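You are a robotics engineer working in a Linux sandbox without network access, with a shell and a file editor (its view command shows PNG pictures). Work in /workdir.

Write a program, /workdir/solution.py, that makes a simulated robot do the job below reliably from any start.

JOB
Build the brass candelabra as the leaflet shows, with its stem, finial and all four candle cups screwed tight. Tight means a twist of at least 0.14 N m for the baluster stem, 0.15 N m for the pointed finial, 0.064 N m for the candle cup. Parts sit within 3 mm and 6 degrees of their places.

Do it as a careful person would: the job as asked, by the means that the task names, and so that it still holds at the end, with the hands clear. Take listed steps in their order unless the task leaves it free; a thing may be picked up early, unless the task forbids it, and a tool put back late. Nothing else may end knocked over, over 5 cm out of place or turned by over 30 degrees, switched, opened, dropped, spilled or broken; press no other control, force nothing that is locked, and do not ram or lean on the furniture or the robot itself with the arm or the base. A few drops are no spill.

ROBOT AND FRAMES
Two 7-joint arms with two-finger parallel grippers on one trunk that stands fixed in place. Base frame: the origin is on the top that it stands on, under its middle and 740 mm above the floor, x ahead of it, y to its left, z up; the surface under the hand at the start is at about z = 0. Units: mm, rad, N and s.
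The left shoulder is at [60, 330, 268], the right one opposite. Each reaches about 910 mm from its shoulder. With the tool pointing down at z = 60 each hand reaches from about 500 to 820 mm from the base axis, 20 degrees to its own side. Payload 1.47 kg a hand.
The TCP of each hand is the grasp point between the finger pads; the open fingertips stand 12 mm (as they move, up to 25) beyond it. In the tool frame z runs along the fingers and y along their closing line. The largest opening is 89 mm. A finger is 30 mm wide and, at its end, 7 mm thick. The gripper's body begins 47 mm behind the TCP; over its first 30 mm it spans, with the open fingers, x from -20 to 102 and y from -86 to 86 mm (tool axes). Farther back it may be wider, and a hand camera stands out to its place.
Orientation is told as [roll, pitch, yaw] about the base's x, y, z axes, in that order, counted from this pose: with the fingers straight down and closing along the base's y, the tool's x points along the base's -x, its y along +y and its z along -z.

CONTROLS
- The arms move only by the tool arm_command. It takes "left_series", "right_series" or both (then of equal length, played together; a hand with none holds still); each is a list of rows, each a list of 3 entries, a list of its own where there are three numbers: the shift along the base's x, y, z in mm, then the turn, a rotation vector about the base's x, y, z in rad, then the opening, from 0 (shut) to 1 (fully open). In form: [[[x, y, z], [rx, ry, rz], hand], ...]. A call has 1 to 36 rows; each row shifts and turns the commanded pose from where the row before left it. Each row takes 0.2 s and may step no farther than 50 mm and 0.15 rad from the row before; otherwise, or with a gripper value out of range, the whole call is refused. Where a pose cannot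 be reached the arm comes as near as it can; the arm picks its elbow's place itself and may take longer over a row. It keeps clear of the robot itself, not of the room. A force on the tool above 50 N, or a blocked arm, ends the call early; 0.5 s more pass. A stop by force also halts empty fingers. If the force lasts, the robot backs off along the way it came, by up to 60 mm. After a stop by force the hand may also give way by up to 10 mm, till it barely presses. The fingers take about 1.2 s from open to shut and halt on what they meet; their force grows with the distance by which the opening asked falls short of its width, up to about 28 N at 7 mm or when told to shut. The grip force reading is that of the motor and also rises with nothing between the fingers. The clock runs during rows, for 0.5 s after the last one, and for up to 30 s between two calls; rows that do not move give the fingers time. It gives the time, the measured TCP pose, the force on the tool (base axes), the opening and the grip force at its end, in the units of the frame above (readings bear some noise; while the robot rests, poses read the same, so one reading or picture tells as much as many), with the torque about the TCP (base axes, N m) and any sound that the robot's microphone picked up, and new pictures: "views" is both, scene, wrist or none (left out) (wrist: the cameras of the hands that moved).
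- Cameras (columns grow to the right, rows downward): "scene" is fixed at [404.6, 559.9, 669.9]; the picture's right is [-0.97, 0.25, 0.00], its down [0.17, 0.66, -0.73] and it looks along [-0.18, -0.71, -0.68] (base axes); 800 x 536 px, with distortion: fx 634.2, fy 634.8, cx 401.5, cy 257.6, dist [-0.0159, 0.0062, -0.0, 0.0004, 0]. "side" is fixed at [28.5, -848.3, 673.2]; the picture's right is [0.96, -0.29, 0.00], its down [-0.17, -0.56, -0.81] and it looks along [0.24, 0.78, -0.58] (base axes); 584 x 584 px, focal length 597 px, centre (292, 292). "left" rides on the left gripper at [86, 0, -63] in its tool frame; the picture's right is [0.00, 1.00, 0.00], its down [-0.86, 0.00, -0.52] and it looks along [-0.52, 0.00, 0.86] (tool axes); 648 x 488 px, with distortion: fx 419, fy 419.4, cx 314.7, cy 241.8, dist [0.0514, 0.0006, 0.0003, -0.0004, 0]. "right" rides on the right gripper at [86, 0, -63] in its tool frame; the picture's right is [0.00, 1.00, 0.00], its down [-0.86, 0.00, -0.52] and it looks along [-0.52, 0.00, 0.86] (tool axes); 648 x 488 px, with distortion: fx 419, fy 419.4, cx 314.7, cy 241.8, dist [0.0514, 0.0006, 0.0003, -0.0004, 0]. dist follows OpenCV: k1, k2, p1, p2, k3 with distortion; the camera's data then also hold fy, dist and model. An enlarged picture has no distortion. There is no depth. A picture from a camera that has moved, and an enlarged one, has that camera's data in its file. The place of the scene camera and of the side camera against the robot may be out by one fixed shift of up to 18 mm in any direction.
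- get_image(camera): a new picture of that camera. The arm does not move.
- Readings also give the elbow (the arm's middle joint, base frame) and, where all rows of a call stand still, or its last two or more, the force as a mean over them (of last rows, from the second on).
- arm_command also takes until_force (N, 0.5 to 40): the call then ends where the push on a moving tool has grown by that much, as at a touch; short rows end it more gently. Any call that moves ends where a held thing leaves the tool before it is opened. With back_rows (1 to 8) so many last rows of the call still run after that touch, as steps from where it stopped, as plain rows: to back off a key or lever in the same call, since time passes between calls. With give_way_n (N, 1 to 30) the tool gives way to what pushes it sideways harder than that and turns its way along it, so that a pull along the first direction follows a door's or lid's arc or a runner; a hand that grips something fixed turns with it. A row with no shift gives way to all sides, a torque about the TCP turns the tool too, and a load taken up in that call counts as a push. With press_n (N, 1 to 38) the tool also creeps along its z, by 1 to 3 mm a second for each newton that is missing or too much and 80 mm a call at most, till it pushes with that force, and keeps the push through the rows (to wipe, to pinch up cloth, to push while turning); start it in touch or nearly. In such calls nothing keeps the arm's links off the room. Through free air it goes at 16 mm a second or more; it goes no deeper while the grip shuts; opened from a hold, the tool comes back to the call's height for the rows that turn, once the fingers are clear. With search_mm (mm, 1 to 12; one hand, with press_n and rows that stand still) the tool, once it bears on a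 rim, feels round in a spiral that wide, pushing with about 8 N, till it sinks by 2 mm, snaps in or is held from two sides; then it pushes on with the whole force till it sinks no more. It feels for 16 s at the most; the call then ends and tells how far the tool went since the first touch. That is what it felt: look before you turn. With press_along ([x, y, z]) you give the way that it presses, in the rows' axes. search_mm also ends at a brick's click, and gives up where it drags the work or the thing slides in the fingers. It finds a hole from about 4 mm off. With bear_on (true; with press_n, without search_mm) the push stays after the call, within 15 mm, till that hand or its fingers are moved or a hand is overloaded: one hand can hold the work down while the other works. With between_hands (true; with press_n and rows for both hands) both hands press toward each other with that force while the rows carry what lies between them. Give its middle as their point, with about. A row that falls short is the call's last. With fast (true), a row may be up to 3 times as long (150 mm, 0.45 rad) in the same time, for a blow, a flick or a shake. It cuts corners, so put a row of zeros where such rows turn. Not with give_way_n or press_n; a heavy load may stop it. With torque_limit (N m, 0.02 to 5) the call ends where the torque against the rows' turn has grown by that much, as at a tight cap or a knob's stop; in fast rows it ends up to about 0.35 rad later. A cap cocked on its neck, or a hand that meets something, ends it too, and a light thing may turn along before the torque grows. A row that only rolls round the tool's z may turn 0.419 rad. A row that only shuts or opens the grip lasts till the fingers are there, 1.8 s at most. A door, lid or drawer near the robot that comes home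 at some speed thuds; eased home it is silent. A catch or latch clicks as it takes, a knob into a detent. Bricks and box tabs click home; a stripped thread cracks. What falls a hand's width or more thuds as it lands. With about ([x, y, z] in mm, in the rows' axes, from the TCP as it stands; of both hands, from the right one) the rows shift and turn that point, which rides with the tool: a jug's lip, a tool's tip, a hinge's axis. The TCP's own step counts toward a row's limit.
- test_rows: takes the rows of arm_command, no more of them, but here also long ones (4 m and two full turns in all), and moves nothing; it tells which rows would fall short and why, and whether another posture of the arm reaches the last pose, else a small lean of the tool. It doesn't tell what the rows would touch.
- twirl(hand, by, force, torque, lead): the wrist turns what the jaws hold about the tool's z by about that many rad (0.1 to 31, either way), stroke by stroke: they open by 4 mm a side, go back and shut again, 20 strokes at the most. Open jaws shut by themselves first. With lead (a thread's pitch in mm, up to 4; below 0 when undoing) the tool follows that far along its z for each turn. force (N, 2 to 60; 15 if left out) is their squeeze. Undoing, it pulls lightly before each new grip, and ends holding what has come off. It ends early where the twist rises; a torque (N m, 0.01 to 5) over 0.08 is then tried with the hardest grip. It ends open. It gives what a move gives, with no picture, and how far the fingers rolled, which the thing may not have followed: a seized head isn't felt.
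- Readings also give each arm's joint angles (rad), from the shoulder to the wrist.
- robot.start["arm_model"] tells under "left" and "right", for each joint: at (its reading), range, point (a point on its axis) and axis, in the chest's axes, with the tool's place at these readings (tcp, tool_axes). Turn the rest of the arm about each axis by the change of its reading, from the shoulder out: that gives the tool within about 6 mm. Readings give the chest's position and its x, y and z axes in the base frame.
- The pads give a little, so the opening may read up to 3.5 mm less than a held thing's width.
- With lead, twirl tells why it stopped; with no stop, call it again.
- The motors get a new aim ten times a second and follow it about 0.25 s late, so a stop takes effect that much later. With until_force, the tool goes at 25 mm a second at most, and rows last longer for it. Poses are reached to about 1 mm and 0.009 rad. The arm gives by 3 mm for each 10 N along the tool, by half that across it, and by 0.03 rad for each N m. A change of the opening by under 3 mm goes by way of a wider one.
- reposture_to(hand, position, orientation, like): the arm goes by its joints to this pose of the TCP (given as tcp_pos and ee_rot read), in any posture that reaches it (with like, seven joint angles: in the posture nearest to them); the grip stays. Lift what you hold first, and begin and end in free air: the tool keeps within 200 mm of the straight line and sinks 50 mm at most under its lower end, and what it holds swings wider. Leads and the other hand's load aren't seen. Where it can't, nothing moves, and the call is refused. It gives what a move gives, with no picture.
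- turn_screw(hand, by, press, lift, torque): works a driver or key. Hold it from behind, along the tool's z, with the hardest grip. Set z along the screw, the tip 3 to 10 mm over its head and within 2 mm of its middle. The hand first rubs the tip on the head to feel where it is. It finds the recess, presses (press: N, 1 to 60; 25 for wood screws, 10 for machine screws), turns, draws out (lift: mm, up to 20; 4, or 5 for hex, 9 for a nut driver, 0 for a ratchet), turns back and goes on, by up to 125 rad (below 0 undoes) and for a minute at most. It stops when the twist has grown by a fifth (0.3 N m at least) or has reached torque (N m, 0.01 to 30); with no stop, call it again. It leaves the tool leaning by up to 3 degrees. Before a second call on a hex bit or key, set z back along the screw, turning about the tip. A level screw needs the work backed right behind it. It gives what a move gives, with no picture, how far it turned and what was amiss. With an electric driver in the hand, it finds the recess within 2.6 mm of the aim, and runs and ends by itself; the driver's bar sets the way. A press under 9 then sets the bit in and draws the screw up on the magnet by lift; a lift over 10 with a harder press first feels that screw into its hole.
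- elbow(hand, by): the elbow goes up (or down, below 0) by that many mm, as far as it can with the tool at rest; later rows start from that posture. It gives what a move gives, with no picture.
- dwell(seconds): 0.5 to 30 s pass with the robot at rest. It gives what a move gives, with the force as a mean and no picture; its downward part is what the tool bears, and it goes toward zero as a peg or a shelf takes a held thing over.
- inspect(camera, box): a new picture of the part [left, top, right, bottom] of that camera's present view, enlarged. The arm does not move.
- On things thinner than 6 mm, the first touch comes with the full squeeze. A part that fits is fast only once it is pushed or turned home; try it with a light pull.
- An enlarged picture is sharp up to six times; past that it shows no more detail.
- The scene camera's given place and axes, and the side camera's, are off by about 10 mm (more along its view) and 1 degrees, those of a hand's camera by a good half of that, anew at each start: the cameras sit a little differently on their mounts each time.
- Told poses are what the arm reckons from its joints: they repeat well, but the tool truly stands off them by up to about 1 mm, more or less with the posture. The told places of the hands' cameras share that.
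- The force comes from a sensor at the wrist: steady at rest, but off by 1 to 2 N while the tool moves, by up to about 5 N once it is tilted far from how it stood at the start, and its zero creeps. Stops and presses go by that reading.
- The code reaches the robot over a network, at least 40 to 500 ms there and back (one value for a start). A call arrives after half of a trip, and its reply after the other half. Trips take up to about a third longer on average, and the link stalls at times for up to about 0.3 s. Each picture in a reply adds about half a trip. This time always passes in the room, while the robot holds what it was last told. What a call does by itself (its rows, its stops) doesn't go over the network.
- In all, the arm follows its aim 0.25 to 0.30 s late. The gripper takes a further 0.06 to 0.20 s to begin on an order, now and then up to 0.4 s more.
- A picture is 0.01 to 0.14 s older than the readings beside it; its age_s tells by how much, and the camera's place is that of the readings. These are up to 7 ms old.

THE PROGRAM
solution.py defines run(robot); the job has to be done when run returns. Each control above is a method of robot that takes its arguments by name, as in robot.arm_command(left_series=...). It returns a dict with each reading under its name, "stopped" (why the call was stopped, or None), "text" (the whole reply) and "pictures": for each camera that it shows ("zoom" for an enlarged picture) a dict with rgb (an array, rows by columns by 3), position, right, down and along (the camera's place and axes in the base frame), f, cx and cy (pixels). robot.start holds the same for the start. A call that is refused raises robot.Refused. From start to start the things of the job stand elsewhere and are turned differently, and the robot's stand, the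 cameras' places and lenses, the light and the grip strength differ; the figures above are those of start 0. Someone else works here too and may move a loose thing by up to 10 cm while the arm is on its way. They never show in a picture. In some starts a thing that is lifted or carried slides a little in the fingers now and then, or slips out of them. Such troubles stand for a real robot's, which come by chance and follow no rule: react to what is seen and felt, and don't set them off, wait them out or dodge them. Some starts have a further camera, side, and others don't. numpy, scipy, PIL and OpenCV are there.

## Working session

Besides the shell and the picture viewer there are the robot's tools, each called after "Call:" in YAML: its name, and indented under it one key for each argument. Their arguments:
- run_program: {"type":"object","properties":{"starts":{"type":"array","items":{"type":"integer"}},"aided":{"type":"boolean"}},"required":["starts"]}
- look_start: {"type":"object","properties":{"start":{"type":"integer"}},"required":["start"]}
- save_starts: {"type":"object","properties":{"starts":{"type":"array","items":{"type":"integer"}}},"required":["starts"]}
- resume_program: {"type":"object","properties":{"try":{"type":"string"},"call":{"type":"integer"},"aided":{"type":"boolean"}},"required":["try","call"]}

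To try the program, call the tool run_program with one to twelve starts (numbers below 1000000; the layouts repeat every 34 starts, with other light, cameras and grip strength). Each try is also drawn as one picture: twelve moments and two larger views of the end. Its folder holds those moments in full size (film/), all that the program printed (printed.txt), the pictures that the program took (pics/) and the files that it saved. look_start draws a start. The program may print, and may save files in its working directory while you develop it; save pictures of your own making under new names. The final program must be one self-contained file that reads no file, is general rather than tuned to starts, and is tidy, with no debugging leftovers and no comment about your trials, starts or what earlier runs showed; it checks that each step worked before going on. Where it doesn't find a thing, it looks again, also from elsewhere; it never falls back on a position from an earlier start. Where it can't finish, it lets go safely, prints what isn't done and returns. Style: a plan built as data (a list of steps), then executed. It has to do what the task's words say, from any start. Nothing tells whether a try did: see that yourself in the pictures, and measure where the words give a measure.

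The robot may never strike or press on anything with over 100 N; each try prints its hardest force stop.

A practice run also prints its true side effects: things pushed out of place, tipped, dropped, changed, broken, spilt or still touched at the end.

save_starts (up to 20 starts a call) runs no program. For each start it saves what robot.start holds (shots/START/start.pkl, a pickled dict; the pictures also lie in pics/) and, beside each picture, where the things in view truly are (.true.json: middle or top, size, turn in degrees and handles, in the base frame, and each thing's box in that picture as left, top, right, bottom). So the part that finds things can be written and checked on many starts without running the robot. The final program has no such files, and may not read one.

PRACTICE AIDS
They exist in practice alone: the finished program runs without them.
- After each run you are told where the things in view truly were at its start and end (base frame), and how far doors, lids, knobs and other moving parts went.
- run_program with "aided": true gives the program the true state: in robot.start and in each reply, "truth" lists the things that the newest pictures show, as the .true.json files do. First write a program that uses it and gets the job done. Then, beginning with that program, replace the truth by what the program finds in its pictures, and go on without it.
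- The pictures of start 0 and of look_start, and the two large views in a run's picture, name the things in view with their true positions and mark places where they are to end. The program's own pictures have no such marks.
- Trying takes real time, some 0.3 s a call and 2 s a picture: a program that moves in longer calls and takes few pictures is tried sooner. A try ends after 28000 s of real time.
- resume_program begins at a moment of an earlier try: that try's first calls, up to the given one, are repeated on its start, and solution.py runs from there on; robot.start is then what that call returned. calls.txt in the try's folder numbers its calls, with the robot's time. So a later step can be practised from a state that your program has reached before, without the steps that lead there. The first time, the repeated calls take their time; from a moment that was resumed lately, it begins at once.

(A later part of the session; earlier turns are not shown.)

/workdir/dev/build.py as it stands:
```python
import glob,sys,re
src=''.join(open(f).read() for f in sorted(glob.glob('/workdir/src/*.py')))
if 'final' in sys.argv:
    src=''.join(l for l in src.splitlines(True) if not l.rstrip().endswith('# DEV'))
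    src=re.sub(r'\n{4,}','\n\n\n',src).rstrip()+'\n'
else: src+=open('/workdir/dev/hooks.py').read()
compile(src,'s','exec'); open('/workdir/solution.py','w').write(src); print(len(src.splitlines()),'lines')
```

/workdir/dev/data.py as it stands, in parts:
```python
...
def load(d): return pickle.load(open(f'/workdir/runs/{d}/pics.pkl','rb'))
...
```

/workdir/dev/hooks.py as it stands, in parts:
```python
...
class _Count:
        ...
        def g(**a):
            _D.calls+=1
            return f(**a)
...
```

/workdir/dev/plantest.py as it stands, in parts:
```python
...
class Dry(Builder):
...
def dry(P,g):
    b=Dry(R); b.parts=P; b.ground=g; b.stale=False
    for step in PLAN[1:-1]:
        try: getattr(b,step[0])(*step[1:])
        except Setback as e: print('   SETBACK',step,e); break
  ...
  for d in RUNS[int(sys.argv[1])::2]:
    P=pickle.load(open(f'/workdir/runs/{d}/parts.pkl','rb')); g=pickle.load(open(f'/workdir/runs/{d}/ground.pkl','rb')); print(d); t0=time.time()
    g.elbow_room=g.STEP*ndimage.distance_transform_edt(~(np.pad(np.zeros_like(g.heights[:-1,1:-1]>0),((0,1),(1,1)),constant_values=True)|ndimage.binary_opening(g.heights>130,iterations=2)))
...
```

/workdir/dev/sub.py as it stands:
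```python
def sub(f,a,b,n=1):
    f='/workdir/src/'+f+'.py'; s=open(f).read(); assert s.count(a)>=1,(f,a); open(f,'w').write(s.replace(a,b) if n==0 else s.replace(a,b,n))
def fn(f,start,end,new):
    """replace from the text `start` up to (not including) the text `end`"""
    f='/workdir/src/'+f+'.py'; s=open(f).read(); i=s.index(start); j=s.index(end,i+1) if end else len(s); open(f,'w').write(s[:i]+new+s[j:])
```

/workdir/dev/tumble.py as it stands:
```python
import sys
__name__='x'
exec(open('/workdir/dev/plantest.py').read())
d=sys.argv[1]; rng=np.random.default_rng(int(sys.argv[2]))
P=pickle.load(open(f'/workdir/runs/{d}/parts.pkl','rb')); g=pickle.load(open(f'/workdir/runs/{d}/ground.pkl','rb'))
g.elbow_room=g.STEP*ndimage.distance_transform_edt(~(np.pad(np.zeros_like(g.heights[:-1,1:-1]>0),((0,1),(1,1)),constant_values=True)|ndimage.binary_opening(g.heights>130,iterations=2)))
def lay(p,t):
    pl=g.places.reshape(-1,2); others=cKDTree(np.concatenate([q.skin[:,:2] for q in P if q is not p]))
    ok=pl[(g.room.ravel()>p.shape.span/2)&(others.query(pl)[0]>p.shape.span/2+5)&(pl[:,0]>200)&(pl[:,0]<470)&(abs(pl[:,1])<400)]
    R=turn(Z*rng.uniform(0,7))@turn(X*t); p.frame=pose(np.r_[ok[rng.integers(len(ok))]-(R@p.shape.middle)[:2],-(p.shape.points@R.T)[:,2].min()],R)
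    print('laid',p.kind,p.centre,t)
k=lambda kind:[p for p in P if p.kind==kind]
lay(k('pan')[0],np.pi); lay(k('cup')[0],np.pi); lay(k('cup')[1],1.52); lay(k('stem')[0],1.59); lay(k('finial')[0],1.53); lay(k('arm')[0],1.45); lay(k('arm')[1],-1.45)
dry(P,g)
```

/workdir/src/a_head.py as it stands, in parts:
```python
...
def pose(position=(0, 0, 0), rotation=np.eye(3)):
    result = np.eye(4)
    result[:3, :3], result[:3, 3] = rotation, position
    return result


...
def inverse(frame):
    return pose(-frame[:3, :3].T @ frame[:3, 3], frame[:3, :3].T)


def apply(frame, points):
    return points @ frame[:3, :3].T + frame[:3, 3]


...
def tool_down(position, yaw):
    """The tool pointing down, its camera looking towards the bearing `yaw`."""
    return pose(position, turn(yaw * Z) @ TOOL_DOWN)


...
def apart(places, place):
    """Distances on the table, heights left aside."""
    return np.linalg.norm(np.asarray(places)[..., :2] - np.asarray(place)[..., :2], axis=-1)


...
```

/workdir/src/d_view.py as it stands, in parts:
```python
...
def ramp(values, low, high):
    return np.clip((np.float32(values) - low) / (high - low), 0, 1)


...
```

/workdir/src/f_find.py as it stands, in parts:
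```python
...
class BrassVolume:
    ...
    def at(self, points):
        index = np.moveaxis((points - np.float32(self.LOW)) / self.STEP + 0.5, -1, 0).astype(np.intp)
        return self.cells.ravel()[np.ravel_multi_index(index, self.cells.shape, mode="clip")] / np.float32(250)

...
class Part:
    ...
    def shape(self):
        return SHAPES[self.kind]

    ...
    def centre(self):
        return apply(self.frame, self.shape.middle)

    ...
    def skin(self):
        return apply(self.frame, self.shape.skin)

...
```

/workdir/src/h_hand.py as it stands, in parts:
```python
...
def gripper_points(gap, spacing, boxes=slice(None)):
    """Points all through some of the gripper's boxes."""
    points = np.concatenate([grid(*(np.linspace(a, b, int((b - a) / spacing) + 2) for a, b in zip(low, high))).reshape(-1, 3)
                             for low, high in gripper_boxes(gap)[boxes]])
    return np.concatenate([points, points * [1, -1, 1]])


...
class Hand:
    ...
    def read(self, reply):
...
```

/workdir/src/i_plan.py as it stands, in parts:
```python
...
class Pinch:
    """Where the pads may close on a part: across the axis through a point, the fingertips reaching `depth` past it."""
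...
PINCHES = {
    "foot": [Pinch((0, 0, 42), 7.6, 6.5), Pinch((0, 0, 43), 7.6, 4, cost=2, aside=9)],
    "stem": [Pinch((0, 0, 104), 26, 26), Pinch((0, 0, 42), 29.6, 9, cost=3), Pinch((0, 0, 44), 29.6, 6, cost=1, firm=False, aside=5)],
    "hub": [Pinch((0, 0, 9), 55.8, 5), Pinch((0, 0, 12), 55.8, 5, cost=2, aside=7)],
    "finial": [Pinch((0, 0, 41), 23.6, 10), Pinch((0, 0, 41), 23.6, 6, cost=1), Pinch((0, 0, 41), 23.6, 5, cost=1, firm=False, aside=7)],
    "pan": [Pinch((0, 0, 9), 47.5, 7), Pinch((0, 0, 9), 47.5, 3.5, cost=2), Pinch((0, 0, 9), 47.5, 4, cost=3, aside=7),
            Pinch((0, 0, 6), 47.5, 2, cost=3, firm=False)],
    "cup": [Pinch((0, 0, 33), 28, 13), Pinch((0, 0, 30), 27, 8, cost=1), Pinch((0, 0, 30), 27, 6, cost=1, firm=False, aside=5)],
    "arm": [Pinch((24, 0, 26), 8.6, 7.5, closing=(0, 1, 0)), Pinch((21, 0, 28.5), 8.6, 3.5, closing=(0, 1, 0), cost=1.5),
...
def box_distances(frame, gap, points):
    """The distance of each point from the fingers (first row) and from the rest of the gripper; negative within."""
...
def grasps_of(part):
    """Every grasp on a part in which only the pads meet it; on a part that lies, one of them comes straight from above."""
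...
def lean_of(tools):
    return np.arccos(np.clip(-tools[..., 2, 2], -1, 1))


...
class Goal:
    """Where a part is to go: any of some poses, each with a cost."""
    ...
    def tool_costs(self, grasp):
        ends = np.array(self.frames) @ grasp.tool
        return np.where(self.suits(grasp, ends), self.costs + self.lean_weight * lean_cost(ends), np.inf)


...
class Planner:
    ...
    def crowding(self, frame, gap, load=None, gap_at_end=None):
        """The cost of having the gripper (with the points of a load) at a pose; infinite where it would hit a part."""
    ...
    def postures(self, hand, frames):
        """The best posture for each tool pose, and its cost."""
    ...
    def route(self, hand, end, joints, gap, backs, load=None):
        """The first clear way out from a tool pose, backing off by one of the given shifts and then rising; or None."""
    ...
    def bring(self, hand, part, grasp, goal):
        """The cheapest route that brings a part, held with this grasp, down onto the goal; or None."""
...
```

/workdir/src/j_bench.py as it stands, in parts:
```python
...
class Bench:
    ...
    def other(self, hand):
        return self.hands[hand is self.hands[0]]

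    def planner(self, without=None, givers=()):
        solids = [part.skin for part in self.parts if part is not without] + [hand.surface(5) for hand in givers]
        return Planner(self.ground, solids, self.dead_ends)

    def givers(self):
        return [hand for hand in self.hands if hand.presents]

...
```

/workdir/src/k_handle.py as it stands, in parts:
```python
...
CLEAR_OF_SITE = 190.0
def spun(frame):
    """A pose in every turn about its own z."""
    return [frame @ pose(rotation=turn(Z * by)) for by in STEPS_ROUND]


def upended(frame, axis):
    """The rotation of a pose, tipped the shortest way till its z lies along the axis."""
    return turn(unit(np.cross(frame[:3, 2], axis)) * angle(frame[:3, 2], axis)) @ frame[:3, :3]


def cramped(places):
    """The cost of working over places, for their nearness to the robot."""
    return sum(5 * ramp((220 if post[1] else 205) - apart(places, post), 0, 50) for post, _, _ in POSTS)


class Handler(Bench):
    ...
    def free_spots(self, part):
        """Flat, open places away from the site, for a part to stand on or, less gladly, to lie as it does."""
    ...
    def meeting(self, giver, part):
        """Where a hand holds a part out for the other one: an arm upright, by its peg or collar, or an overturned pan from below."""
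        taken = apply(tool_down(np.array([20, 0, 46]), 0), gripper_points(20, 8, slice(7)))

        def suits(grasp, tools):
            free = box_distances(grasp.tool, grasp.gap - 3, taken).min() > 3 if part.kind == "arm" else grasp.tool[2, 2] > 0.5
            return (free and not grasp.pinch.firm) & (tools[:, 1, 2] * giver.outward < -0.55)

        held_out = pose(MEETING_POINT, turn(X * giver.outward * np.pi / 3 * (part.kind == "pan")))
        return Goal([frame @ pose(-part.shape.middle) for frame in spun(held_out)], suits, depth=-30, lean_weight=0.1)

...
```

```bash
cd /workdir && cat > /tmp/e.py <<'EOF'
exec(open('/workdir/dev/sub.py').read())
sub('i_plan','Pinch((0, 0, 30), 27, 6, cost=1, firm=False, aside=5)','Pinch((0, 0, 26), 27, 6, cost=1, firm=False, aside=5)')
EOF
python3 /tmp/e.py; cat > /tmp/t.py <<'EOF'
__name__='x'
exec(open('/workdir/dev/plantest.py').read())
d='009_start17'
P=pickle.load(open(f'/workdir/runs/{d}/parts.pkl','rb')); g=pickle.load(open(f'/workdir/runs/{d}/ground.pkl','rb'))
g.elbow_room=g.STEP*ndimage.distance_transform_edt(~(np.pad(np.zeros_like(g.heights[:-1,1:-1]>0),((0,1),(1,1)),constant_values=True)|ndimage.binary_opening(g.heights>130,iterations=2)))
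old=Dry.hand_over
def ho(s,giver,goal):
    try: return old(s,giver,goal)
    except Setback:
        part=giver.held; t=s.other(giver); print('giver',giver.side,giver.tool,PINCHES['arm'].index(giver.pinch),'part',part.frame)
        pl=s.planner(part,s.givers()); on=s.planner(part)
        for gr in grasps_of(part):
            if np.isfinite(goal.tool_costs(gr).min()) and lean_of(part.frame@gr.tool)<0.6:
                e=part.frame@gr.tool; c=pl.crowding(e,gr.gap,gap_at_end=gr.pinch.width)
                if np.isfinite(c):
                    j,st=pl.postures(t,[e]); load=apply(inverse(gr.tool), part.shape.skin[:150])
                    print(PINCHES['arm'].index(gr.pinch),np.degrees(lean_of(e)).round(),e[:3,0],c,st,pl.route(t,e,j[0],gr.gap,[-back*e[:3,2] for back in (130,190,80)],load) is not None,on.bring(t,part,gr,goal) is not None)
        raise
Dry.hand_over=ho
dry(P,g)
EOF
(python3 /tmp/t.py > /tmp/b.txt 2>&1 & python3 dev/tumble.py 009_start25 1 > /tmp/a.txt 2>&1; wait; tail -6 /tmp/a.txt; cat /tmp/b.txt) | cut -c1-150 | tr -s ' '
```

```text
 PICK arm [370. 0. 335.] tilt 0 pinch 0 cost 2.7 fetch l[363. -7. 349.] lean 15 c0.2 bring l[ 275. -188. 183.] lean 15 c1.0
 PICK pan [432. -28. 5.] tilt 180 pinch 3 cost 5.1 fetch l[432. -28. 25.] lean 0 c0.0 bring l[370. 17. 325.] lean 120 c2.1
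 PICK pan [370. 0. 335.] tilt 60 pinch 0 cost 2.6 fetch r[370. -7. 352.] lean 15 c0.1 bring r[ 376. -143. 206.] lean 45 c1.5
 PICK pan [ 287. -365. 20.] tilt 0 pinch 0 cost 2.9 fetch r[ 286. -369. 39.] lean 15 c2.6 bring r[278. -48. 210.] lean 15 c0.4
 PICK cup [ 188. -409. 21.] tilt 0 pinch 0 cost 4.1 fetch r[ 190. -407. 44.] lean 15 c3.4 bring r[399. 43. 44.] lean 15 c0.9
 SETBACK ('mount', 'cup', 3) there is no way to take the cup there
 SITE [322.19 46.5 24.06] 3.0 [356. 64.] 1.6903707
 PICK foot [322. 47. 24.] tilt 0 pinch 0 cost 0.0 fetch l[322. 47. 60.] lean 0 c0.0 bring l[356. 64. 60.] lean 0 c0.0
 PICK arm [349. -75. 18.] tilt 57 pinch 7 cost 7.3 fetch l[ 314. -105. 27.] lean 1 c0.0 bring l[457. 376. 27.] lean 1 c5.8
 PICK arm [500. 360. 18.] tilt 57 pinch 4 cost 3.9 fetch l[539. 361. 43.] lean 20 c0.2 bring l[411. -4. 356.] lean 72 c1.0
giver left [[ -0.21 -0.72 -0.66 411.11]
 [ -0.22 0.69 -0.69 -4.31]
 [ 0.95 0. -0.3 356.33]
 [ 0. 0. 0. 1. ]] 4 part [[ 0.87 0.5 0. 337.03]
 [ -0.5 0.87 0. 19.03]
 [ 0. 0. 1. 306.34]
 [ 0. 0. 0. 1. ]]
0 30.0 [-0.75 0.43 -0.5 ] 0.43790997672488174 [0.26] True False
0 30.0 [ 0.75 -0.43 0.5 ] 0.43790997672488174 [0.26] True False
1 30.0 [-0.75 0.43 -0.5 ] 0.0 [0.26] True False
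1 15.0 [-0.84 0.48 -0.26] 0.35615701801373234 [0.13] True False
1 15.0 [ 0.84 -0.48 0.26] 0.35615701801373234 [0.13] True False
1 30.0 [ 0.75 -0.43 0.5 ] 0.0 [0.26] True False
2 30.0 [-0.75 0.43 -0.5 ] 0.0 [0.26] True False
2 15.0 [-0.84 0.48 -0.26] 0.32202896284434246 [0.13] True False
2 15.0 [ 0.84 -0.48 0.26] 0.32202896284434246 [0.13] True False
2 30.0 [ 0.75 -0.43 0.5 ] 0.0 [0.26] True False
3 29.0 [-0.62 0.65 -0.45] 1.7964966260551591 [0.26] True False
3 29.0 [ 0.62 -0.65 0.45] 1.7964966260551591 [0.26] True False
3 29.0 [-0.87 0.21 -0.45] 0.2601733944543412 [0.25] True False
 SETBACK ('mount', 'arm', 4) the other hand cannot take the part over
```

```bash
cd /workdir && cat > /tmp/e.py <<'EOF'
exec(open('/workdir/dev/sub.py').read())
sub('k_handle','tool_down(np.array([20, 0, 46]), 0), gripper_points(20, 8, slice(7)))','tool_down(np.array([24, 0, 43]), 0), gripper_points(20, 8))')
sub('k_handle','box_distances(grasp.tool, grasp.gap - 3, taken).min() > 3','box_distances(grasp.tool, grasp.pinch.width, taken).min() > 7')
EOF
python3 /tmp/e.py; cat > /tmp/t2.py <<'EOF'
import sys
sys.argv=['x','009_start25','1']
src=open('/workdir/dev/tumble.py').read().replace('\ndry(P,g)','')
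exec(src)
b=Dry(R); b.parts=P; b.ground=g; b.stale=False; b.site=np.array([275,-140.])
p=k('cup')[0]; pl=b.planner(p); h=b.hands[1]; goal=b.free_spots(p); seen={}
for gr in grasps_of(p):
    key=(PINCHES['cup'].index(gr.pinch),round(np.degrees(lean_of(p.frame@gr.tool))),round((p.frame@gr.tool)[2,0],1))
    c=pl.crowding(p.frame@gr.tool,gr.gap,gap_at_end=gr.pinch.width)
    if np.isfinite(c) and np.isfinite(goal.tool_costs(gr).min()):
        ends=np.array(goal.frames)@gr.tool; i=goal.tool_costs(gr).argmin()
        seen.setdefault(key,[]).append((round(c,1),goal.tool_costs(gr).min().round(1),pl.crowding(ends[i],gr.gap,gap_at_end=gr.pinch.width)))
for k_,v in seen.items(): print(k_,len(v),min(v,key=lambda x:x[2]))
EOF
(python3 /tmp/t.py > /tmp/b.txt 2>&1 & python3 /tmp/t2.py > /tmp/a.txt 2>&1; wait; grep -v laid /tmp/a.txt; cat /tmp/b.txt) | cut -c1-150 | tr -s ' '
```

```text
(2, 30, np.float64(-0.5)) 3 (0.0, np.float64(12.1), inf)
(2, 60, np.float64(0.9)) 8 (np.float64(25.5), np.float64(12.5), inf)
(2, 45, np.float64(0.7)) 7 (np.float64(7.0), np.float64(12.6), inf)
(2, 30, np.float64(0.5)) 3 (0.0, np.float64(13.1), inf)
 SITE [322.19 46.5 24.06] 3.0 [356. 64.] 1.6903707
 PICK foot [322. 47. 24.] tilt 0 pinch 0 cost 0.0 fetch l[322. 47. 60.] lean 0 c0.0 bring l[356. 64. 60.] lean 0 c0.0
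 PICK arm [349. -75. 18.] tilt 57 pinch 7 cost 7.3 fetch l[ 314. -105. 27.] lean 1 c0.0 bring l[457. 376. 27.] lean 1 c5.8
 PICK arm [500. 360. 18.] tilt 57 pinch 4 cost 4.9 fetch l[538. 365. 41.] lean 33 c0.3 bring l[412. -4. 352.] lean 87 c1.2
 PICK cup [ 135. -244. 21.] tilt 0 pinch 0 cost 2.5 fetch l[ 141. -244. 43.] lean 30 c0.3 bring l[ 205. -123. 43.] lean 30 c1.0
```

```bash
cd /workdir && cat > /tmp/e.py <<'EOF'
exec(open('/workdir/dev/sub.py').read())
sub('i_plan','Pinch((0, 0, 26), 27, 6, cost=1, firm=False, aside=5)','Pinch((0, 0, 30), 27, 6, cost=1, firm=False, aside=5),\n            Pinch((0, 0, 22), 27, 5, cost=2, firm=False, aside=-5)')
EOF
python3 /tmp/e.py; (python3 dev/tumble.py 009_start25 1 > /tmp/a.txt 2>&1 & python3 dev/tumble.py 009_start1 3 > /tmp/b.txt 2>&1; wait; tail -5 /tmp/a.txt; grep -v laid /tmp/b.txt) | cut -c1-150 | tr -s ' '; python3 dev/build.py
```

```text
 PICK pan [ 287. -365. 20.] tilt 0 pinch 0 cost 2.9 fetch r[ 286. -369. 39.] lean 15 c2.6 bring r[278. -48. 210.] lean 15 c0.4
 PICK cup [ 188. -409. 21.] tilt 0 pinch 0 cost 4.1 fetch r[ 190. -407. 44.] lean 15 c3.4 bring r[399. 43. 44.] lean 15 c0.9
 PICK cup [ 464. -384. 21.] tilt 180 pinch 3 cost 16.5 fetch r[ 478. -385. 34.] lean 30 c0.0 bring r[ 452. -326. 28.] lean 60 c12.3
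 PICK cup [ 440. -320. 14.] tilt 90 pinch 0 cost 9.6 fetch r[ 429. -314. 26.] lean 0 c0.0 bring r[388. 40. 26.] lean 0 c9.5
 SETBACK ('mount', 'cup', 3) there is no way to take the cup there
 SITE [319.84 -48.79 24.04] 2.5 [428. 16.] 2.130387
 PICK foot [320. -49. 24.] tilt 0 pinch 0 cost 0.0 fetch l[320. -49. 60.] lean 0 c0.0 bring l[428. 16. 60.] lean 0 c0.0
 PICK stem [ 212. -132. 14.] tilt 91 pinch 2 cost 6.2 fetch r[ 210. -150. 33.] lean 30 c0.2 bring r[ 239. -140. 49.] lean 61 c2.7
 PICK finial [392. 268. 12.] tilt 88 pinch 0 cost 9.8 fetch r[391. 275. 26.] lean 0 c0.0 bring r[402. 287. 26.] lean 0 c9.8
 PICK finial [400. 280. 12.] tilt 88 pinch 0 cost 9.8 fetch r[402. 287. 26.] lean 0 c0.0 bring r[402. 287. 26.] lean 0 c9.8
 SETBACK ('mount', 'finial', 1) there is no way to take the finial there
1962 lines
```

```bash
cd /workdir && cat > /tmp/t2.py <<'EOF'
import sys
sys.argv=['x','009_start1','3']
src=open('/workdir/dev/tumble.py').read().replace('\ndry(P,g)','')
exec(src)
b=Dry(R); b.parts=P; b.ground=g; b.stale=False; b.site=np.array([428,16.])
p=k('finial')[0]; pl=b.planner(p); h=b.hands[1]; goal=b.free_spots(p); seen={}
print([(q.kind,q.centre.round()) for q in P if apart(q.centre,p.centre)<170])
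for gr in grasps_of(p):
    key=(PINCHES[p.kind].index(gr.pinch),round(np.degrees(lean_of(p.frame@gr.tool))),float(round((p.frame@gr.tool)[2,0],1)))
    c=pl.crowding(p.frame@gr.tool,gr.gap,gap_at_end=gr.pinch.width)
    if goal.tool_costs(gr).min()<8:
        ends=np.array(goal.frames)@gr.tool; i=goal.tool_costs(gr).argmin()
        seen.setdefault(key,[]).append((float(round(c,1)),float(goal.tool_costs(gr).min().round(1)),float(pl.crowding(ends[i],gr.gap,gap_at_end=gr.pinch.width))))
for k_,v in seen.items():
    if k_[0]==2: print(k_,len(v),min(v))
EOF
python3 /tmp/t2.py | grep -v laid
```

```text
[('finial', array([392., 268.,  12.])), ('cup', array([352., 204.,  21.])), ('arm', array([428., 168.,   8.])), ('arm', array([503., 206.,  29.]))]
(2, 60, -0.9) 1 (inf, 1.5, 0.0)
(2, 45, -0.7) 1 (inf, 2.0, 0.0)
(2, 30, -0.5) 1 (24.8, 2.6, 14.75)
(2, 61, -0.8) 2 (inf, 1.5, 0.0)
(2, 47, -0.7) 2 (inf, 2.0, 0.0)
(2, 33, -0.5) 2 (inf, 2.6, 5.0)
(2, 52, -0.6) 2 (inf, 2.0, 0.0)
(2, 41, -0.4) 2 (inf, 2.6, 4.75)
(2, 59, -0.5) 2 (inf, 2.0, 0.0)
(2, 52, -0.3) 2 (inf, 2.6, 4.75)
(2, 52, 0.3) 2 (inf, 3.6, inf)
(2, 59, 0.5) 2 (inf, 2.8, 0.2629611058438286)
(2, 41, 0.4) 2 (inf, 3.6, inf)
(2, 52, 0.6) 2 (inf, 2.8, 0.09167894996255654)
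(2, 33, 0.5) 2 (inf, 3.6, inf)
(2, 47, 0.7) 2 (inf, 2.8, 42.0)
(2, 61, 0.8) 2 (inf, 2.0, 1.1596406851895154)
(2, 30, 0.5) 1 (0.0, 3.6, inf)
(2, 45, 0.7) 1 (6.0, 2.8, 77.5)
(2, 60, 0.9) 1 (92.0, 2.0, 4.75)
```

```bash
cd /workdir && cat > /tmp/e.py <<'EOF'
exec(open('/workdir/dev/sub.py').read())
fn('k_handle','    def free_spots(self','    def lower_and_release','''    def free_spots(self, part):
        """Flat, open places away from the site, for a part to stand on or, less gladly, to lie with room at its top for a leaning hand."""
        places, radius = self.ground.places[::5, ::5].reshape(-1, 2), part.shape.skin[:, :2].std(0).max() * 1.7
        others = cKDTree(np.concatenate([other.skin[:, :2] for other in self.parts if other is not part] + [[(-1e3, 0)]]))
        space, room = others.query(places)[0] - radius, self.ground.at(self.ground.room, places) - radius
        costs = (cramped(places) + cramped(places - [30, 0]) + 2 * ramp(60 - space, 0, 45) + ramp(35 - room, 0, 25)
                 + 3 * ramp(170 - self.ground.at(self.ground.elbow_room, places), 0, 80) + apart(places, part.centre) / 1000
                 + 2 * ramp(CLEAR_OF_SITE + radius + 15 - apart(places, self.site), 0, 40) + 2 * ramp(places[:, 0], 480, 560)
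                 + sum(0.8 * ramp(apart(places, hand.chain.shoulder), 580, 680) for hand in self.hands))
        costs[(space < 15) | (room < 8) | (apart(places, self.site) < CLEAR_OF_SITE - 25 + radius)] = 100
        laid = upended(part.frame, X) if part.kind == "cup" and part.tilt > 2.2 else part.frame[:3, :3]
        frames, frame_costs = [], []
        for _ in range(4):
            best = costs.argmin()
            for rotation, extra in [(np.eye(3), 0)] + [(laid, 4 if part.kind == "arm" else 8)] * (part.tilt > 0.3):
                points = part.shape.points @ rotation.T
                resting = pose(-np.r_[(rotation @ part.shape.middle)[:2], points[:, 2].min()], rotation)
                for frame in spun(pose((*places[best], 0)))[::2]:
                    beyond = apply(frame @ resting, np.outer((70, 110, 150), Z))[:, :2]
                    tight = ramp(60 - np.minimum(others.query(beyond)[0], self.ground.at(self.ground.room, beyond)), 0, 60).sum()
                    frames.append(frame @ resting)
                    frame_costs.append(costs[best] + extra + tight * (extra > 4))
            costs[apart(places, places[best]) < 120] = 100
        return Goal(frames, lambda grasp, tools: lean_of(tools) < 1.1, np.array(frame_costs))

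''')
EOF
python3 /tmp/e.py; (python3 dev/tumble.py 009_start25 1 > /tmp/a.txt 2>&1 & python3 dev/tumble.py 009_start1 3 > /tmp/b.txt 2>&1; wait; tail -4 /tmp/a.txt; grep -v laid /tmp/b.txt | tail -n +4) | cut -c1-150 | tr -s ' '; python3 dev/build.py
```

```text
 PICK pan [ 287. -365. 20.] tilt 0 pinch 0 cost 2.9 fetch r[ 286. -369. 39.] lean 15 c2.6 bring r[278. -48. 210.] lean 15 c0.4
 PICK cup [ 188. -409. 21.] tilt 0 pinch 0 cost 4.1 fetch r[ 190. -407. 44.] lean 15 c3.4 bring r[399. 43. 44.] lean 15 c0.9
 PICK cup [ 464. -384. 21.] tilt 180 pinch 3 cost 20.6 fetch r[ 478. -385. 34.] lean 30 c0.0 bring r[427. 239. 28.] lean 60 c16.4
 PICK cup [440. 240. 14.] tilt 90 pinch 2 cost 6.7 fetch l[454. 240. 33.] lean 30 c0.0 bring l[319. 239. 35.] lean 60 c3.5
 PICK finial [392. 268. 12.] tilt 88 pinch 0 cost 9.0 fetch r[391. 275. 26.] lean 0 c0.0 bring r[407. 281. 26.] lean 0 c9.0
 PICK finial [400. 280. 12.] tilt 88 pinch 2 cost 5.9 fetch l[410. 282. 32.] lean 30 c0.1 bring l[ 258. -110. 46.] lean 58 c2.6
 PICK arm [ 416. -124. 8.] tilt 83 pinch 5 cost 5.0 fetch l[ 421. -159. 30.] lean 15 c0.1 bring l[409. -9. 348.] lean 98 c1.4
 PICK arm [428. 168. 8.] tilt 83 pinch 5 cost 6.4 fetch r[444. 199. 30.] lean 15 c0.2 bring r[409. 9. 348.] lean 98 c1.4
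 PICK arm [ 77. 125. 8.] tilt 83 pinch 5 cost 5.4 fetch r[ 73. 160. 30.] lean 15 c0.5 bring r[409. 9. 348.] lean 98 c1.4
 PICK pan [268. 64. 5.] tilt 180 pinch 3 cost 5.2 fetch r[268. 64. 25.] lean 0 c0.3 bring r[370. -17. 325.] lean 120 c2.1
 PICK pan [370. -0. 335.] tilt 60 pinch 0 cost 2.9 fetch l[373. 8. 352.] lean 19 c0.2 bring l[365. -60. 206.] lean 45 c1.5
 SETBACK ('mount', 'cup', 1) there is no way to take the cup there
1964 lines
```

Call:
run_program:
  starts: [103,106,119,112,110,123]

```text
start 103: the program ran to its end; ended at 2187 s after 1234 calls; force stops 0; side effects: none; picture: runs/012_start103/film.png
truly, at the start (base frame, mm): candelabra foot middle [320.0, -49.0, 24.0], turned -102.0 degrees; arm hub middle [410.0, -222.0, 9.0], turned 92.0 degrees; scroll arm middle [77.0, 125.0, 8.0], turned 81.0 degrees; drip pan middle [246.0, -234.0, 21.0], turned -95.0 degrees; scroll arm middle [307.0, 289.0, 28.0], turned -152.0 degrees; drip pan middle [239.0, -313.0, 21.0], turned -95.0 degrees; scroll arm middle [503.0, 206.0, 28.0], turned 102.0 degrees; drip pan middle [326.0, -241.0, 21.0], turned -95.0 degrees; scroll arm middle [457.0, 70.0, 28.0], turned -157.0 degrees; drip pan middle [319.0, -320.0, 21.0], turned -95.0 degrees; baluster stem middle [344.0, -159.0, 68.0], turned 117.0 degrees; pointed finial middle [445.0, -375.0, 34.0], turned 106.0 degrees; candle cup middle [175.0, -153.0, 21.0], turned -57.0 degrees; candle cup middle [142.0, -54.0, 21.0], turned 97.0 degrees; candle cup middle [533.0, -336.0, 21.0], turned 30.0 degrees; candle cup middle [52.0, -104.0, 21.0], turned -134.0 degrees
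truly, at the end (base frame, mm): candelabra foot middle [320.0, -49.0, 24.0], turned -106.0 degrees; arm hub middle [320.0, -49.0, 148.0], turned 79.0 degrees; scroll arm middle [309.0, -105.0, 167.0], turned -101.0 degrees; drip pan middle [337.0, 41.0, 189.0], turned -101.0 degrees; scroll arm middle [264.0, -38.0, 167.0], turned 169.0 degrees; drip pan middle [411.0, -66.0, 189.0], turned -26.0 degrees; scroll arm middle [331.0, 8.0, 167.0], turned 79.0 degrees; drip pan middle [231.0, -31.0, 189.0], turned 33.0 degrees; scroll arm middle [376.0, -60.0, 167.0], turned -11.0 degrees; drip pan middle [302.0, -139.0, 189.0], turned 123.0 degrees; baluster stem middle [320.0, -49.0, 102.0], turned -78.0 degrees; pointed finial middle [320.0, -49.0, 191.0], turned 29.0 degrees; candle cup middle [338.0, 42.0, 206.0], turned 159.0 degrees; candle cup middle [229.0, -31.0, 206.0], turned -115.0 degrees; candle cup middle [411.0, -66.0, 206.0], turned 63.0 degrees; candle cup middle [303.0, -139.0, 206.0], turned 104.0 degrees
mount('arm', 2): there is no way to bring the arm there
mount('arm', 2): a part may have moved as it was set down
mount('arm', 2): the arm lies too near to something for that grasp
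mount('arm', 2): a part may have moved as it was set down
mount('arm', 2): the arm lies too near to something for that grasp
The candelabra is built.

start 106: the program ran to its end; ended at 1372 s after 773 calls; force stops 0; side effects: none; picture: runs/012_start106/film.png
truly, at the start (base frame, mm): candelabra foot middle [388.0, 2.0, 24.0], turned -10.0 degrees; arm hub middle [222.0, 11.0, 9.0], turned -20.0 degrees; scroll arm middle [173.0, 215.0, 12.0], turned 86.0 degrees; drip pan middle [270.0, -125.0, 21.0], turned -97.0 degrees; scroll arm middle [390.0, 158.0, 28.0], turned -5.0 degrees; drip pan middle [261.0, -204.0, 21.0], turned -97.0 degrees; scroll arm middle [237.0, 296.0, 34.0], turned -50.0 degrees; drip pan middle [350.0, -134.0, 21.0], turned -97.0 degrees; scroll arm middle [490.0, 72.0, 28.0], turned 100.0 degrees; drip pan middle [340.0, -213.0, 21.0], turned -97.0 degrees; baluster stem middle [520.0, 285.0, 68.0], turned 57.0 degrees; pointed finial middle [433.0, 246.0, 34.0], turned -141.0 degrees; candle cup middle [513.0, -316.0, 21.0], turned -58.0 degrees; candle cup middle [254.0, -276.0, 21.0], turned 117.0 degrees; candle cup middle [425.0, -195.0, 21.0], turned -140.0 degrees; candle cup middle [366.0, -280.0, 21.0], turned -21.0 degrees
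truly, at the end (base frame, mm): candelabra foot middle [347.0, 28.0, 24.0], turned -15.0 degrees; arm hub middle [347.0, 29.0, 148.0], turned -34.0 degrees; scroll arm middle [170.0, 217.0, 12.0], turned 89.0 degrees; drip pan middle [270.0, -125.0, 21.0], turned -97.0 degrees; scroll arm middle [379.0, 76.0, 167.0], turned 56.0 degrees; drip pan middle [261.0, -204.0, 21.0], turned -97.0 degrees; scroll arm middle [236.0, 300.0, 34.0], turned -48.0 degrees; drip pan middle [350.0, -134.0, 21.0], turned -97.0 degrees; scroll arm middle [299.0, 61.0, 167.0], turned 146.0 degrees; drip pan middle [340.0, -213.0, 21.0], turned -97.0 degrees; baluster stem middle [347.0, 28.0, 102.0], turned -22.0 degrees; pointed finial middle [347.0, 28.0, 191.0], turned 104.0 degrees; candle cup middle [513.0, -316.0, 21.0], turned -58.0 degrees; candle cup middle [254.0, -276.0, 21.0], turned 117.0 degrees; candle cup middle [425.0, -195.0, 21.0], turned -140.0 degrees; candle cup middle [366.0, -280.0, 21.0], turned -21.0 degrees
mount('stem', 1): row 1 steps farther than a row can; nothing moved
mount('finial', 1): row 1 steps farther than a row can; nothing moved
mount('arm', 3): the hand met something on its way to the arm
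mount('arm', 3): the hand met something on its way to the arm
mount('arm', 3): the hand met something on its way to the arm
mount('arm', 3): the hand met something on its way to the arm
mount('arm', 3): there is no way to take the arm there
mount('arm', 3): there is no way to take the arm there
mount('arm', 3): there is no way to take the arm there
mount('arm', 3): there is no way to take the arm there
Not done: ('mount', 'arm', 3) ('mount', 'arm', 4) ('mount', 'pan', 1) ('mount', 'pan', 2) ('mount', 'pan', 3) ('mount', 'pan', 4) ('mount', 'cup', 1) ('mount', 'cup', 2) ('mount', 'cup', 3) ('mount', 'cup', 4)

start 119: the program ran to its end; ended at 2108 s after 1359 calls; force stops 0; side effects: none; picture: runs/012_start119/film.png
truly, at the start (base frame, mm): candelabra foot middle [322.0, 46.0, 24.0], turned -100.0 degrees; arm hub middle [373.0, -81.0, 9.0], turned 128.0 degrees; scroll arm middle [347.0, -75.0, 17.0], turned 74.0 degrees; drip pan middle [240.0, -170.0, 21.0], turned -90.0 degrees; scroll arm middle [141.0, 21.0, 28.0], turned 6.0 degrees; drip pan middle [240.0, -250.0, 21.0], turned -90.0 degrees; scroll arm middle [352.0, 323.0, 28.0], turned 174.0 degrees; drip pan middle [320.0, -170.0, 21.0], turned -90.0 degrees; scroll arm middle [223.0, 17.0, 28.0], turned -88.0 degrees; drip pan middle [320.0, -250.0, 21.0], turned -90.0 degrees; baluster stem middle [239.0, 153.0, 68.0], turned -71.0 degrees; pointed finial middle [466.0, 148.0, 34.0], turned -18.0 degrees; candle cup middle [451.0, -250.0, 21.0], turned -168.0 degrees; candle cup middle [135.0, -245.0, 21.0], turned 3.0 degrees; candle cup middle [452.0, -326.0, 21.0], turned -72.0 degrees; candle cup middle [168.0, -101.0, 21.0], turned 18.0 degrees
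truly, at the end (base frame, mm): candelabra foot middle [357.0, 64.0, 24.0], turned -103.0 degrees; arm hub middle [357.0, 63.0, 148.0], turned 148.0 degrees; scroll arm middle [327.0, 15.0, 167.0], turned -122.0 degrees; drip pan middle [308.0, -14.0, 189.0], turned -108.0 degrees; scroll arm middle [387.0, 112.0, 167.0], turned 58.0 degrees; drip pan middle [280.0, 111.0, 189.0], turned -77.0 degrees; scroll arm middle [406.0, 33.0, 167.0], turned -32.0 degrees; drip pan middle [435.0, 15.0, 189.0], turned -2.0 degrees; scroll arm middle [308.0, 94.0, 167.0], turned 148.0 degrees; drip pan middle [405.0, 141.0, 189.0], turned -92.0 degrees; baluster stem middle [357.0, 64.0, 102.0], turned -56.0 degrees; pointed finial middle [357.0, 64.0, 191.0], turned -68.0 degrees; candle cup middle [308.0, -15.0, 206.0], turned -180.0 degrees; candle cup middle [406.0, 142.0, 206.0], turned -161.0 degrees; candle cup middle [278.0, 112.0, 206.0], turned -73.0 degrees; candle cup middle [435.0, 15.0, 206.0], turned -43.0 degrees
mount('hub', 1): the arm lies too near to something for that grasp
mount('hub', 1): the fingers did not shut on the arm
mount('hub', 1): the arm lies too near to something for that grasp
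mount('hub', 1): the fingers did not shut on the arm
mount('hub', 1): a part may have moved as it was set down
mount('arm', 4): the hand has no room at the seat of the arm
mount('cup', 3): there is no way to bring the cup there
mount('cup', 3): there is no way to bring the cup there
mount('cup', 3): there is no way to bring the cup there
mount('cup', 3): row 1 steps farther than a row can; nothing moved
The candelabra is built.

start 112: the program ran to its end; ended at 1678 s after 1050 calls; force stops 0; side effects: none; picture: runs/012_start112/film.png
truly, at the start (base frame, mm): candelabra foot middle [234.0, 281.0, 24.0], turned 161.0 degrees; arm hub middle [427.0, 287.0, 9.0], turned 17.0 degrees; scroll arm middle [117.0, 562.0, 28.0], turned 36.0 degrees; drip pan middle [204.0, 101.0, 21.0], turned -82.0 degrees; scroll arm middle [126.0, 439.0, 28.0], turned -30.0 degrees; drip pan middle [215.0, 21.0, 21.0], turned -82.0 degrees; scroll arm middle [378.0, 278.0, 12.0], turned -59.0 degrees; drip pan middle [283.0, 111.0, 21.0], turned -82.0 degrees; scroll arm middle [285.0, 477.0, 36.0], turned -18.0 degrees; drip pan middle [294.0, 32.0, 21.0], turned -82.0 degrees; baluster stem middle [462.0, 548.0, 68.0], turned 24.0 degrees; pointed finial middle [471.0, 197.0, 34.0], turned 40.0 degrees; candle cup middle [447.0, 82.0, 21.0], turned 179.0 degrees; candle cup middle [358.0, 43.0, 21.0], turned 175.0 degrees; candle cup middle [509.0, 37.0, 21.0], turned -152.0 degrees; candle cup middle [594.0, 47.0, 21.0], turned 87.0 degrees
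truly, at the end (base frame, mm): candelabra foot middle [429.0, 412.0, 24.0], turned -66.0 degrees; arm hub middle [429.0, 411.0, 148.0], turned -178.0 degrees; scroll arm middle [117.0, 562.0, 28.0], turned 36.0 degrees; drip pan middle [204.0, 101.0, 21.0], turned -82.0 degrees; scroll arm middle [380.0, 159.0, 8.0], turned -178.0 degrees; drip pan middle [215.0, 21.0, 21.0], turned -82.0 degrees; scroll arm middle [428.0, 468.0, 167.0], turned 92.0 degrees; drip pan middle [283.0, 111.0, 21.0], turned -82.0 degrees; scroll arm middle [431.0, 354.0, 167.0], turned -88.0 degrees; drip pan middle [294.0, 32.0, 21.0], turned -82.0 degrees; baluster stem middle [429.0, 412.0, 102.0], turned -114.0 degrees; pointed finial middle [429.0, 412.0, 191.0], turned -36.0 degrees; candle cup middle [447.0, 82.0, 21.0], turned 179.0 degrees; candle cup middle [358.0, 43.0, 21.0], turned 175.0 degrees; candle cup middle [509.0, 37.0, 21.0], turned -152.0 degrees; candle cup middle [594.0, 47.0, 21.0], turned 87.0 degrees
stand_foot(): the right hand did not get there (stopped in row 6 (right hand): the arm was blocked; the commanded pose is now the measured one)
mount('hub', 1): a part may have moved as it was set down
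mount('arm', 1): the hand met something on its way to the arm
mount('arm', 1): the hand met something on its way to the arm
mount('arm', 2): the arm lies too near to something for that grasp
mount('arm', 3): there is no way to bring the arm there
mount('arm', 3): there is no way to bring the arm there
mount('arm', 3): there is no way to bring the arm there
mount('arm', 3): there is no way to bring the arm there
mount('arm', 3): there is no way to bring the arm there
mount('arm', 3): there is no way to bring the arm there
mount('arm', 3): the arm is no longer where it was
mount('arm', 3): a part may have moved as it was set down
Not done: ('mount', 'arm', 3) ('mount', 'arm', 4) ('mount', 'pan', 1) ('mount', 'pan', 2) ('mount', 'pan', 3) ('mount', 'pan', 4) ('mount', 'cup', 1) ('mount', 'cup', 2) ('mount', 'cup', 3) ('mount', 'cup', 4)

start 110: the program ran to its end; ended at 1333 s after 761 calls; force stops 0; side effects: none; picture: runs/012_start110/film.png
truly, at the start (base frame, mm): candelabra foot middle [317.0, 139.0, 24.0], turned -87.0 degrees; arm hub middle [466.0, 160.0, 9.0], turned -33.0 degrees; scroll arm middle [211.0, 368.0, 8.0], turned 84.0 degrees; drip pan middle [270.0, -72.0, 21.0], turned -86.0 degrees; scroll arm middle [471.0, 397.0, 28.0], turned -74.0 degrees; drip pan middle [277.0, -152.0, 21.0], turned -86.0 degrees; scroll arm middle [134.0, 244.0, 28.0], turned 40.0 degrees; drip pan middle [350.0, -66.0, 21.0], turned -86.0 degrees; scroll arm middle [199.0, 141.0, 28.0], turned -146.0 degrees; drip pan middle [356.0, -146.0, 21.0], turned -86.0 degrees; baluster stem middle [325.0, 12.0, 68.0], turned 76.0 degrees; pointed finial middle [421.0, -169.0, 34.0], turned 13.0 degrees; candle cup middle [427.0, 83.0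, 21.0], turned -55.0 degrees; candle cup middle [208.0, -78.0, 21.0], turned 107.0 degrees; candle cup middle [474.0, -93.0, 21.0], turned 119.0 degrees; candle cup middle [523.0, -165.0, 21.0], turned 179.0 degrees
truly, at the end (base frame, mm): candelabra foot middle [319.0, 209.0, 24.0], turned -87.0 degrees; arm hub middle [319.0, 209.0, 148.0], turned -177.0 degrees; scroll arm middle [211.0, 368.0, 8.0], turned 84.0 degrees; drip pan middle [270.0, -72.0, 21.0], turned -86.0 degrees; scroll arm middle [471.0, 397.0, 28.0], turned -74.0 degrees; drip pan middle [277.0, -152.0, 21.0], turned -86.0 degrees; scroll arm middle [376.0, 212.0, 167.0], turned 3.0 degrees; drip pan middle [350.0, -66.0, 21.0], turned -86.0 degrees; scroll arm middle [316.0, 266.0, 167.0], turned 93.0 degrees; drip pan middle [356.0, -146.0, 21.0], turned -86.0 degrees; baluster stem middle [319.0, 209.0, 102.0], turned 11.0 degrees; pointed finial middle [319.0, 209.0, 191.0], turned 9.0 degrees; candle cup middle [427.0, 83.0, 21.0], turned -55.0 degrees; candle cup middle [208.0, -78.0, 21.0], turned 107.0 degrees; candle cup middle [474.0, -93.0, 21.0], turned 119.0 degrees; candle cup middle [523.0, -165.0, 21.0], turned 179.0 degrees
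mount('finial', 1): row 1 steps farther than a row can; nothing moved
mount('arm', 2): the arm does not sit in its place
mount('arm', 3): the hand met something on its way to the arm
mount('arm', 3): the hand met something on its way to the arm
mount('arm', 3): there is no way to take the arm there
mount('arm', 3): there is no way to take the arm there
mount('arm', 3): there is no way to take the arm there
mount('arm', 3): there is no way to take the arm there
mount('arm', 3): there is no way to take the arm there
mount('arm', 3): there is no way to take the arm there
Not done: ('mount', 'arm', 3) ('mount', 'arm', 4) ('mount', 'pan', 1) ('mount', 'pan', 2) ('mount', 'pan', 3) ('mount', 'pan', 4) ('mount', 'cup', 1) ('mount', 'cup', 2) ('mount', 'cup', 3) ('mount', 'cup', 4)

start 123: the program ran to its end; ended at 1766 s after 1065 calls; force stops 0; side effects: none; picture: runs/012_start123/film.png
truly, at the start (base frame, mm): candelabra foot middle [341.0, -56.0, 24.0], turned -11.0 degrees; arm hub middle [390.0, 119.0, 9.0], turned 43.0 degrees; scroll arm middle [472.0, 312.0, 12.0], turned -47.0 degrees; drip pan middle [214.0, -192.0, 21.0], turned -88.0 degrees; scroll arm middle [166.0, 65.0, 28.0], turned -111.0 degrees; drip pan middle [216.0, -272.0, 21.0], turned -88.0 degrees; scroll arm middle [129.0, 207.0, 28.0], turned -10.0 degrees; drip pan middle [294.0, -190.0, 21.0], turned -88.0 degrees; scroll arm middle [307.0, 125.0, 28.0], turned 36.0 degrees; drip pan middle [296.0, -270.0, 21.0], turned -88.0 degrees; baluster stem middle [309.0, 65.0, 68.0], turned 0.0 degrees; pointed finial middle [375.0, -277.0, 34.0], turned -32.0 degrees; candle cup middle [444.0, -263.0, 21.0], turned -19.0 degrees; candle cup middle [150.0,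 -186.0, 21.0], turned -174.0 degrees; candle cup middle [444.0, -85.0, 21.0], turned -97.0 degrees; candle cup middle [445.0, 23.0, 21.0], turned -43.0 degrees
truly, at the end (base frame, mm): candelabra foot middle [287.0, -21.0, 24.0], turned -13.0 degrees; arm hub middle [287.0, -21.0, 148.0], turned -153.0 degrees; scroll arm middle [399.0, 161.0, 8.0], turned -48.0 degrees; drip pan middle [214.0, -192.0, 21.0], turned -88.0 degrees; scroll arm middle [236.0, -48.0, 167.0], turned -153.0 degrees; drip pan middle [216.0, -272.0, 21.0], turned -88.0 degrees; scroll arm middle [501.0, 441.0, 8.0], turned -70.0 degrees; drip pan middle [294.0, -190.0, 21.0], turned -88.0 degrees; scroll arm middle [313.0, -72.0, 167.0], turned -63.0 degrees; drip pan middle [296.0, -270.0, 21.0], turned -88.0 degrees; baluster stem middle [287.0, -21.0, 102.0], turned -16.0 degrees; pointed finial middle [287.0, -21.0, 191.0], turned -51.0 degrees; candle cup middle [444.0, -263.0, 21.0], turned -19.0 degrees; candle cup middle [150.0, -186.0, 21.0], turned -174.0 degrees; candle cup middle [444.0, -85.0, 21.0], turned -97.0 degrees; candle cup middle [445.0, 23.0, 21.0], turned -43.0 degrees
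stand_foot(): the fingers did not shut on the foot
mount('arm', 3): the arm does not sit in its place
mount('arm', 3): the arm lies too near to something for that grasp
mount('arm', 3): a part may have moved as it was set down
mount('arm', 3): the fingers did not shut on the arm
mount('arm', 3): the hand met something on its way to the arm
mount('arm', 3): the hand met something on its way to the arm
mount('arm', 3): a part may have moved as it was set down
mount('arm', 3): the arm lies too near to something for that grasp
Not done: ('mount', 'arm', 3) ('mount', 'arm', 4) ('mount', 'pan', 1) ('mount', 'pan', 2) ('mount', 'pan', 3) ('mount', 'pan', 4) ('mount', 'cup', 1) ('mount', 'cup', 2) ('mount', 'cup', 3) ('mount', 'cup', 4)
```

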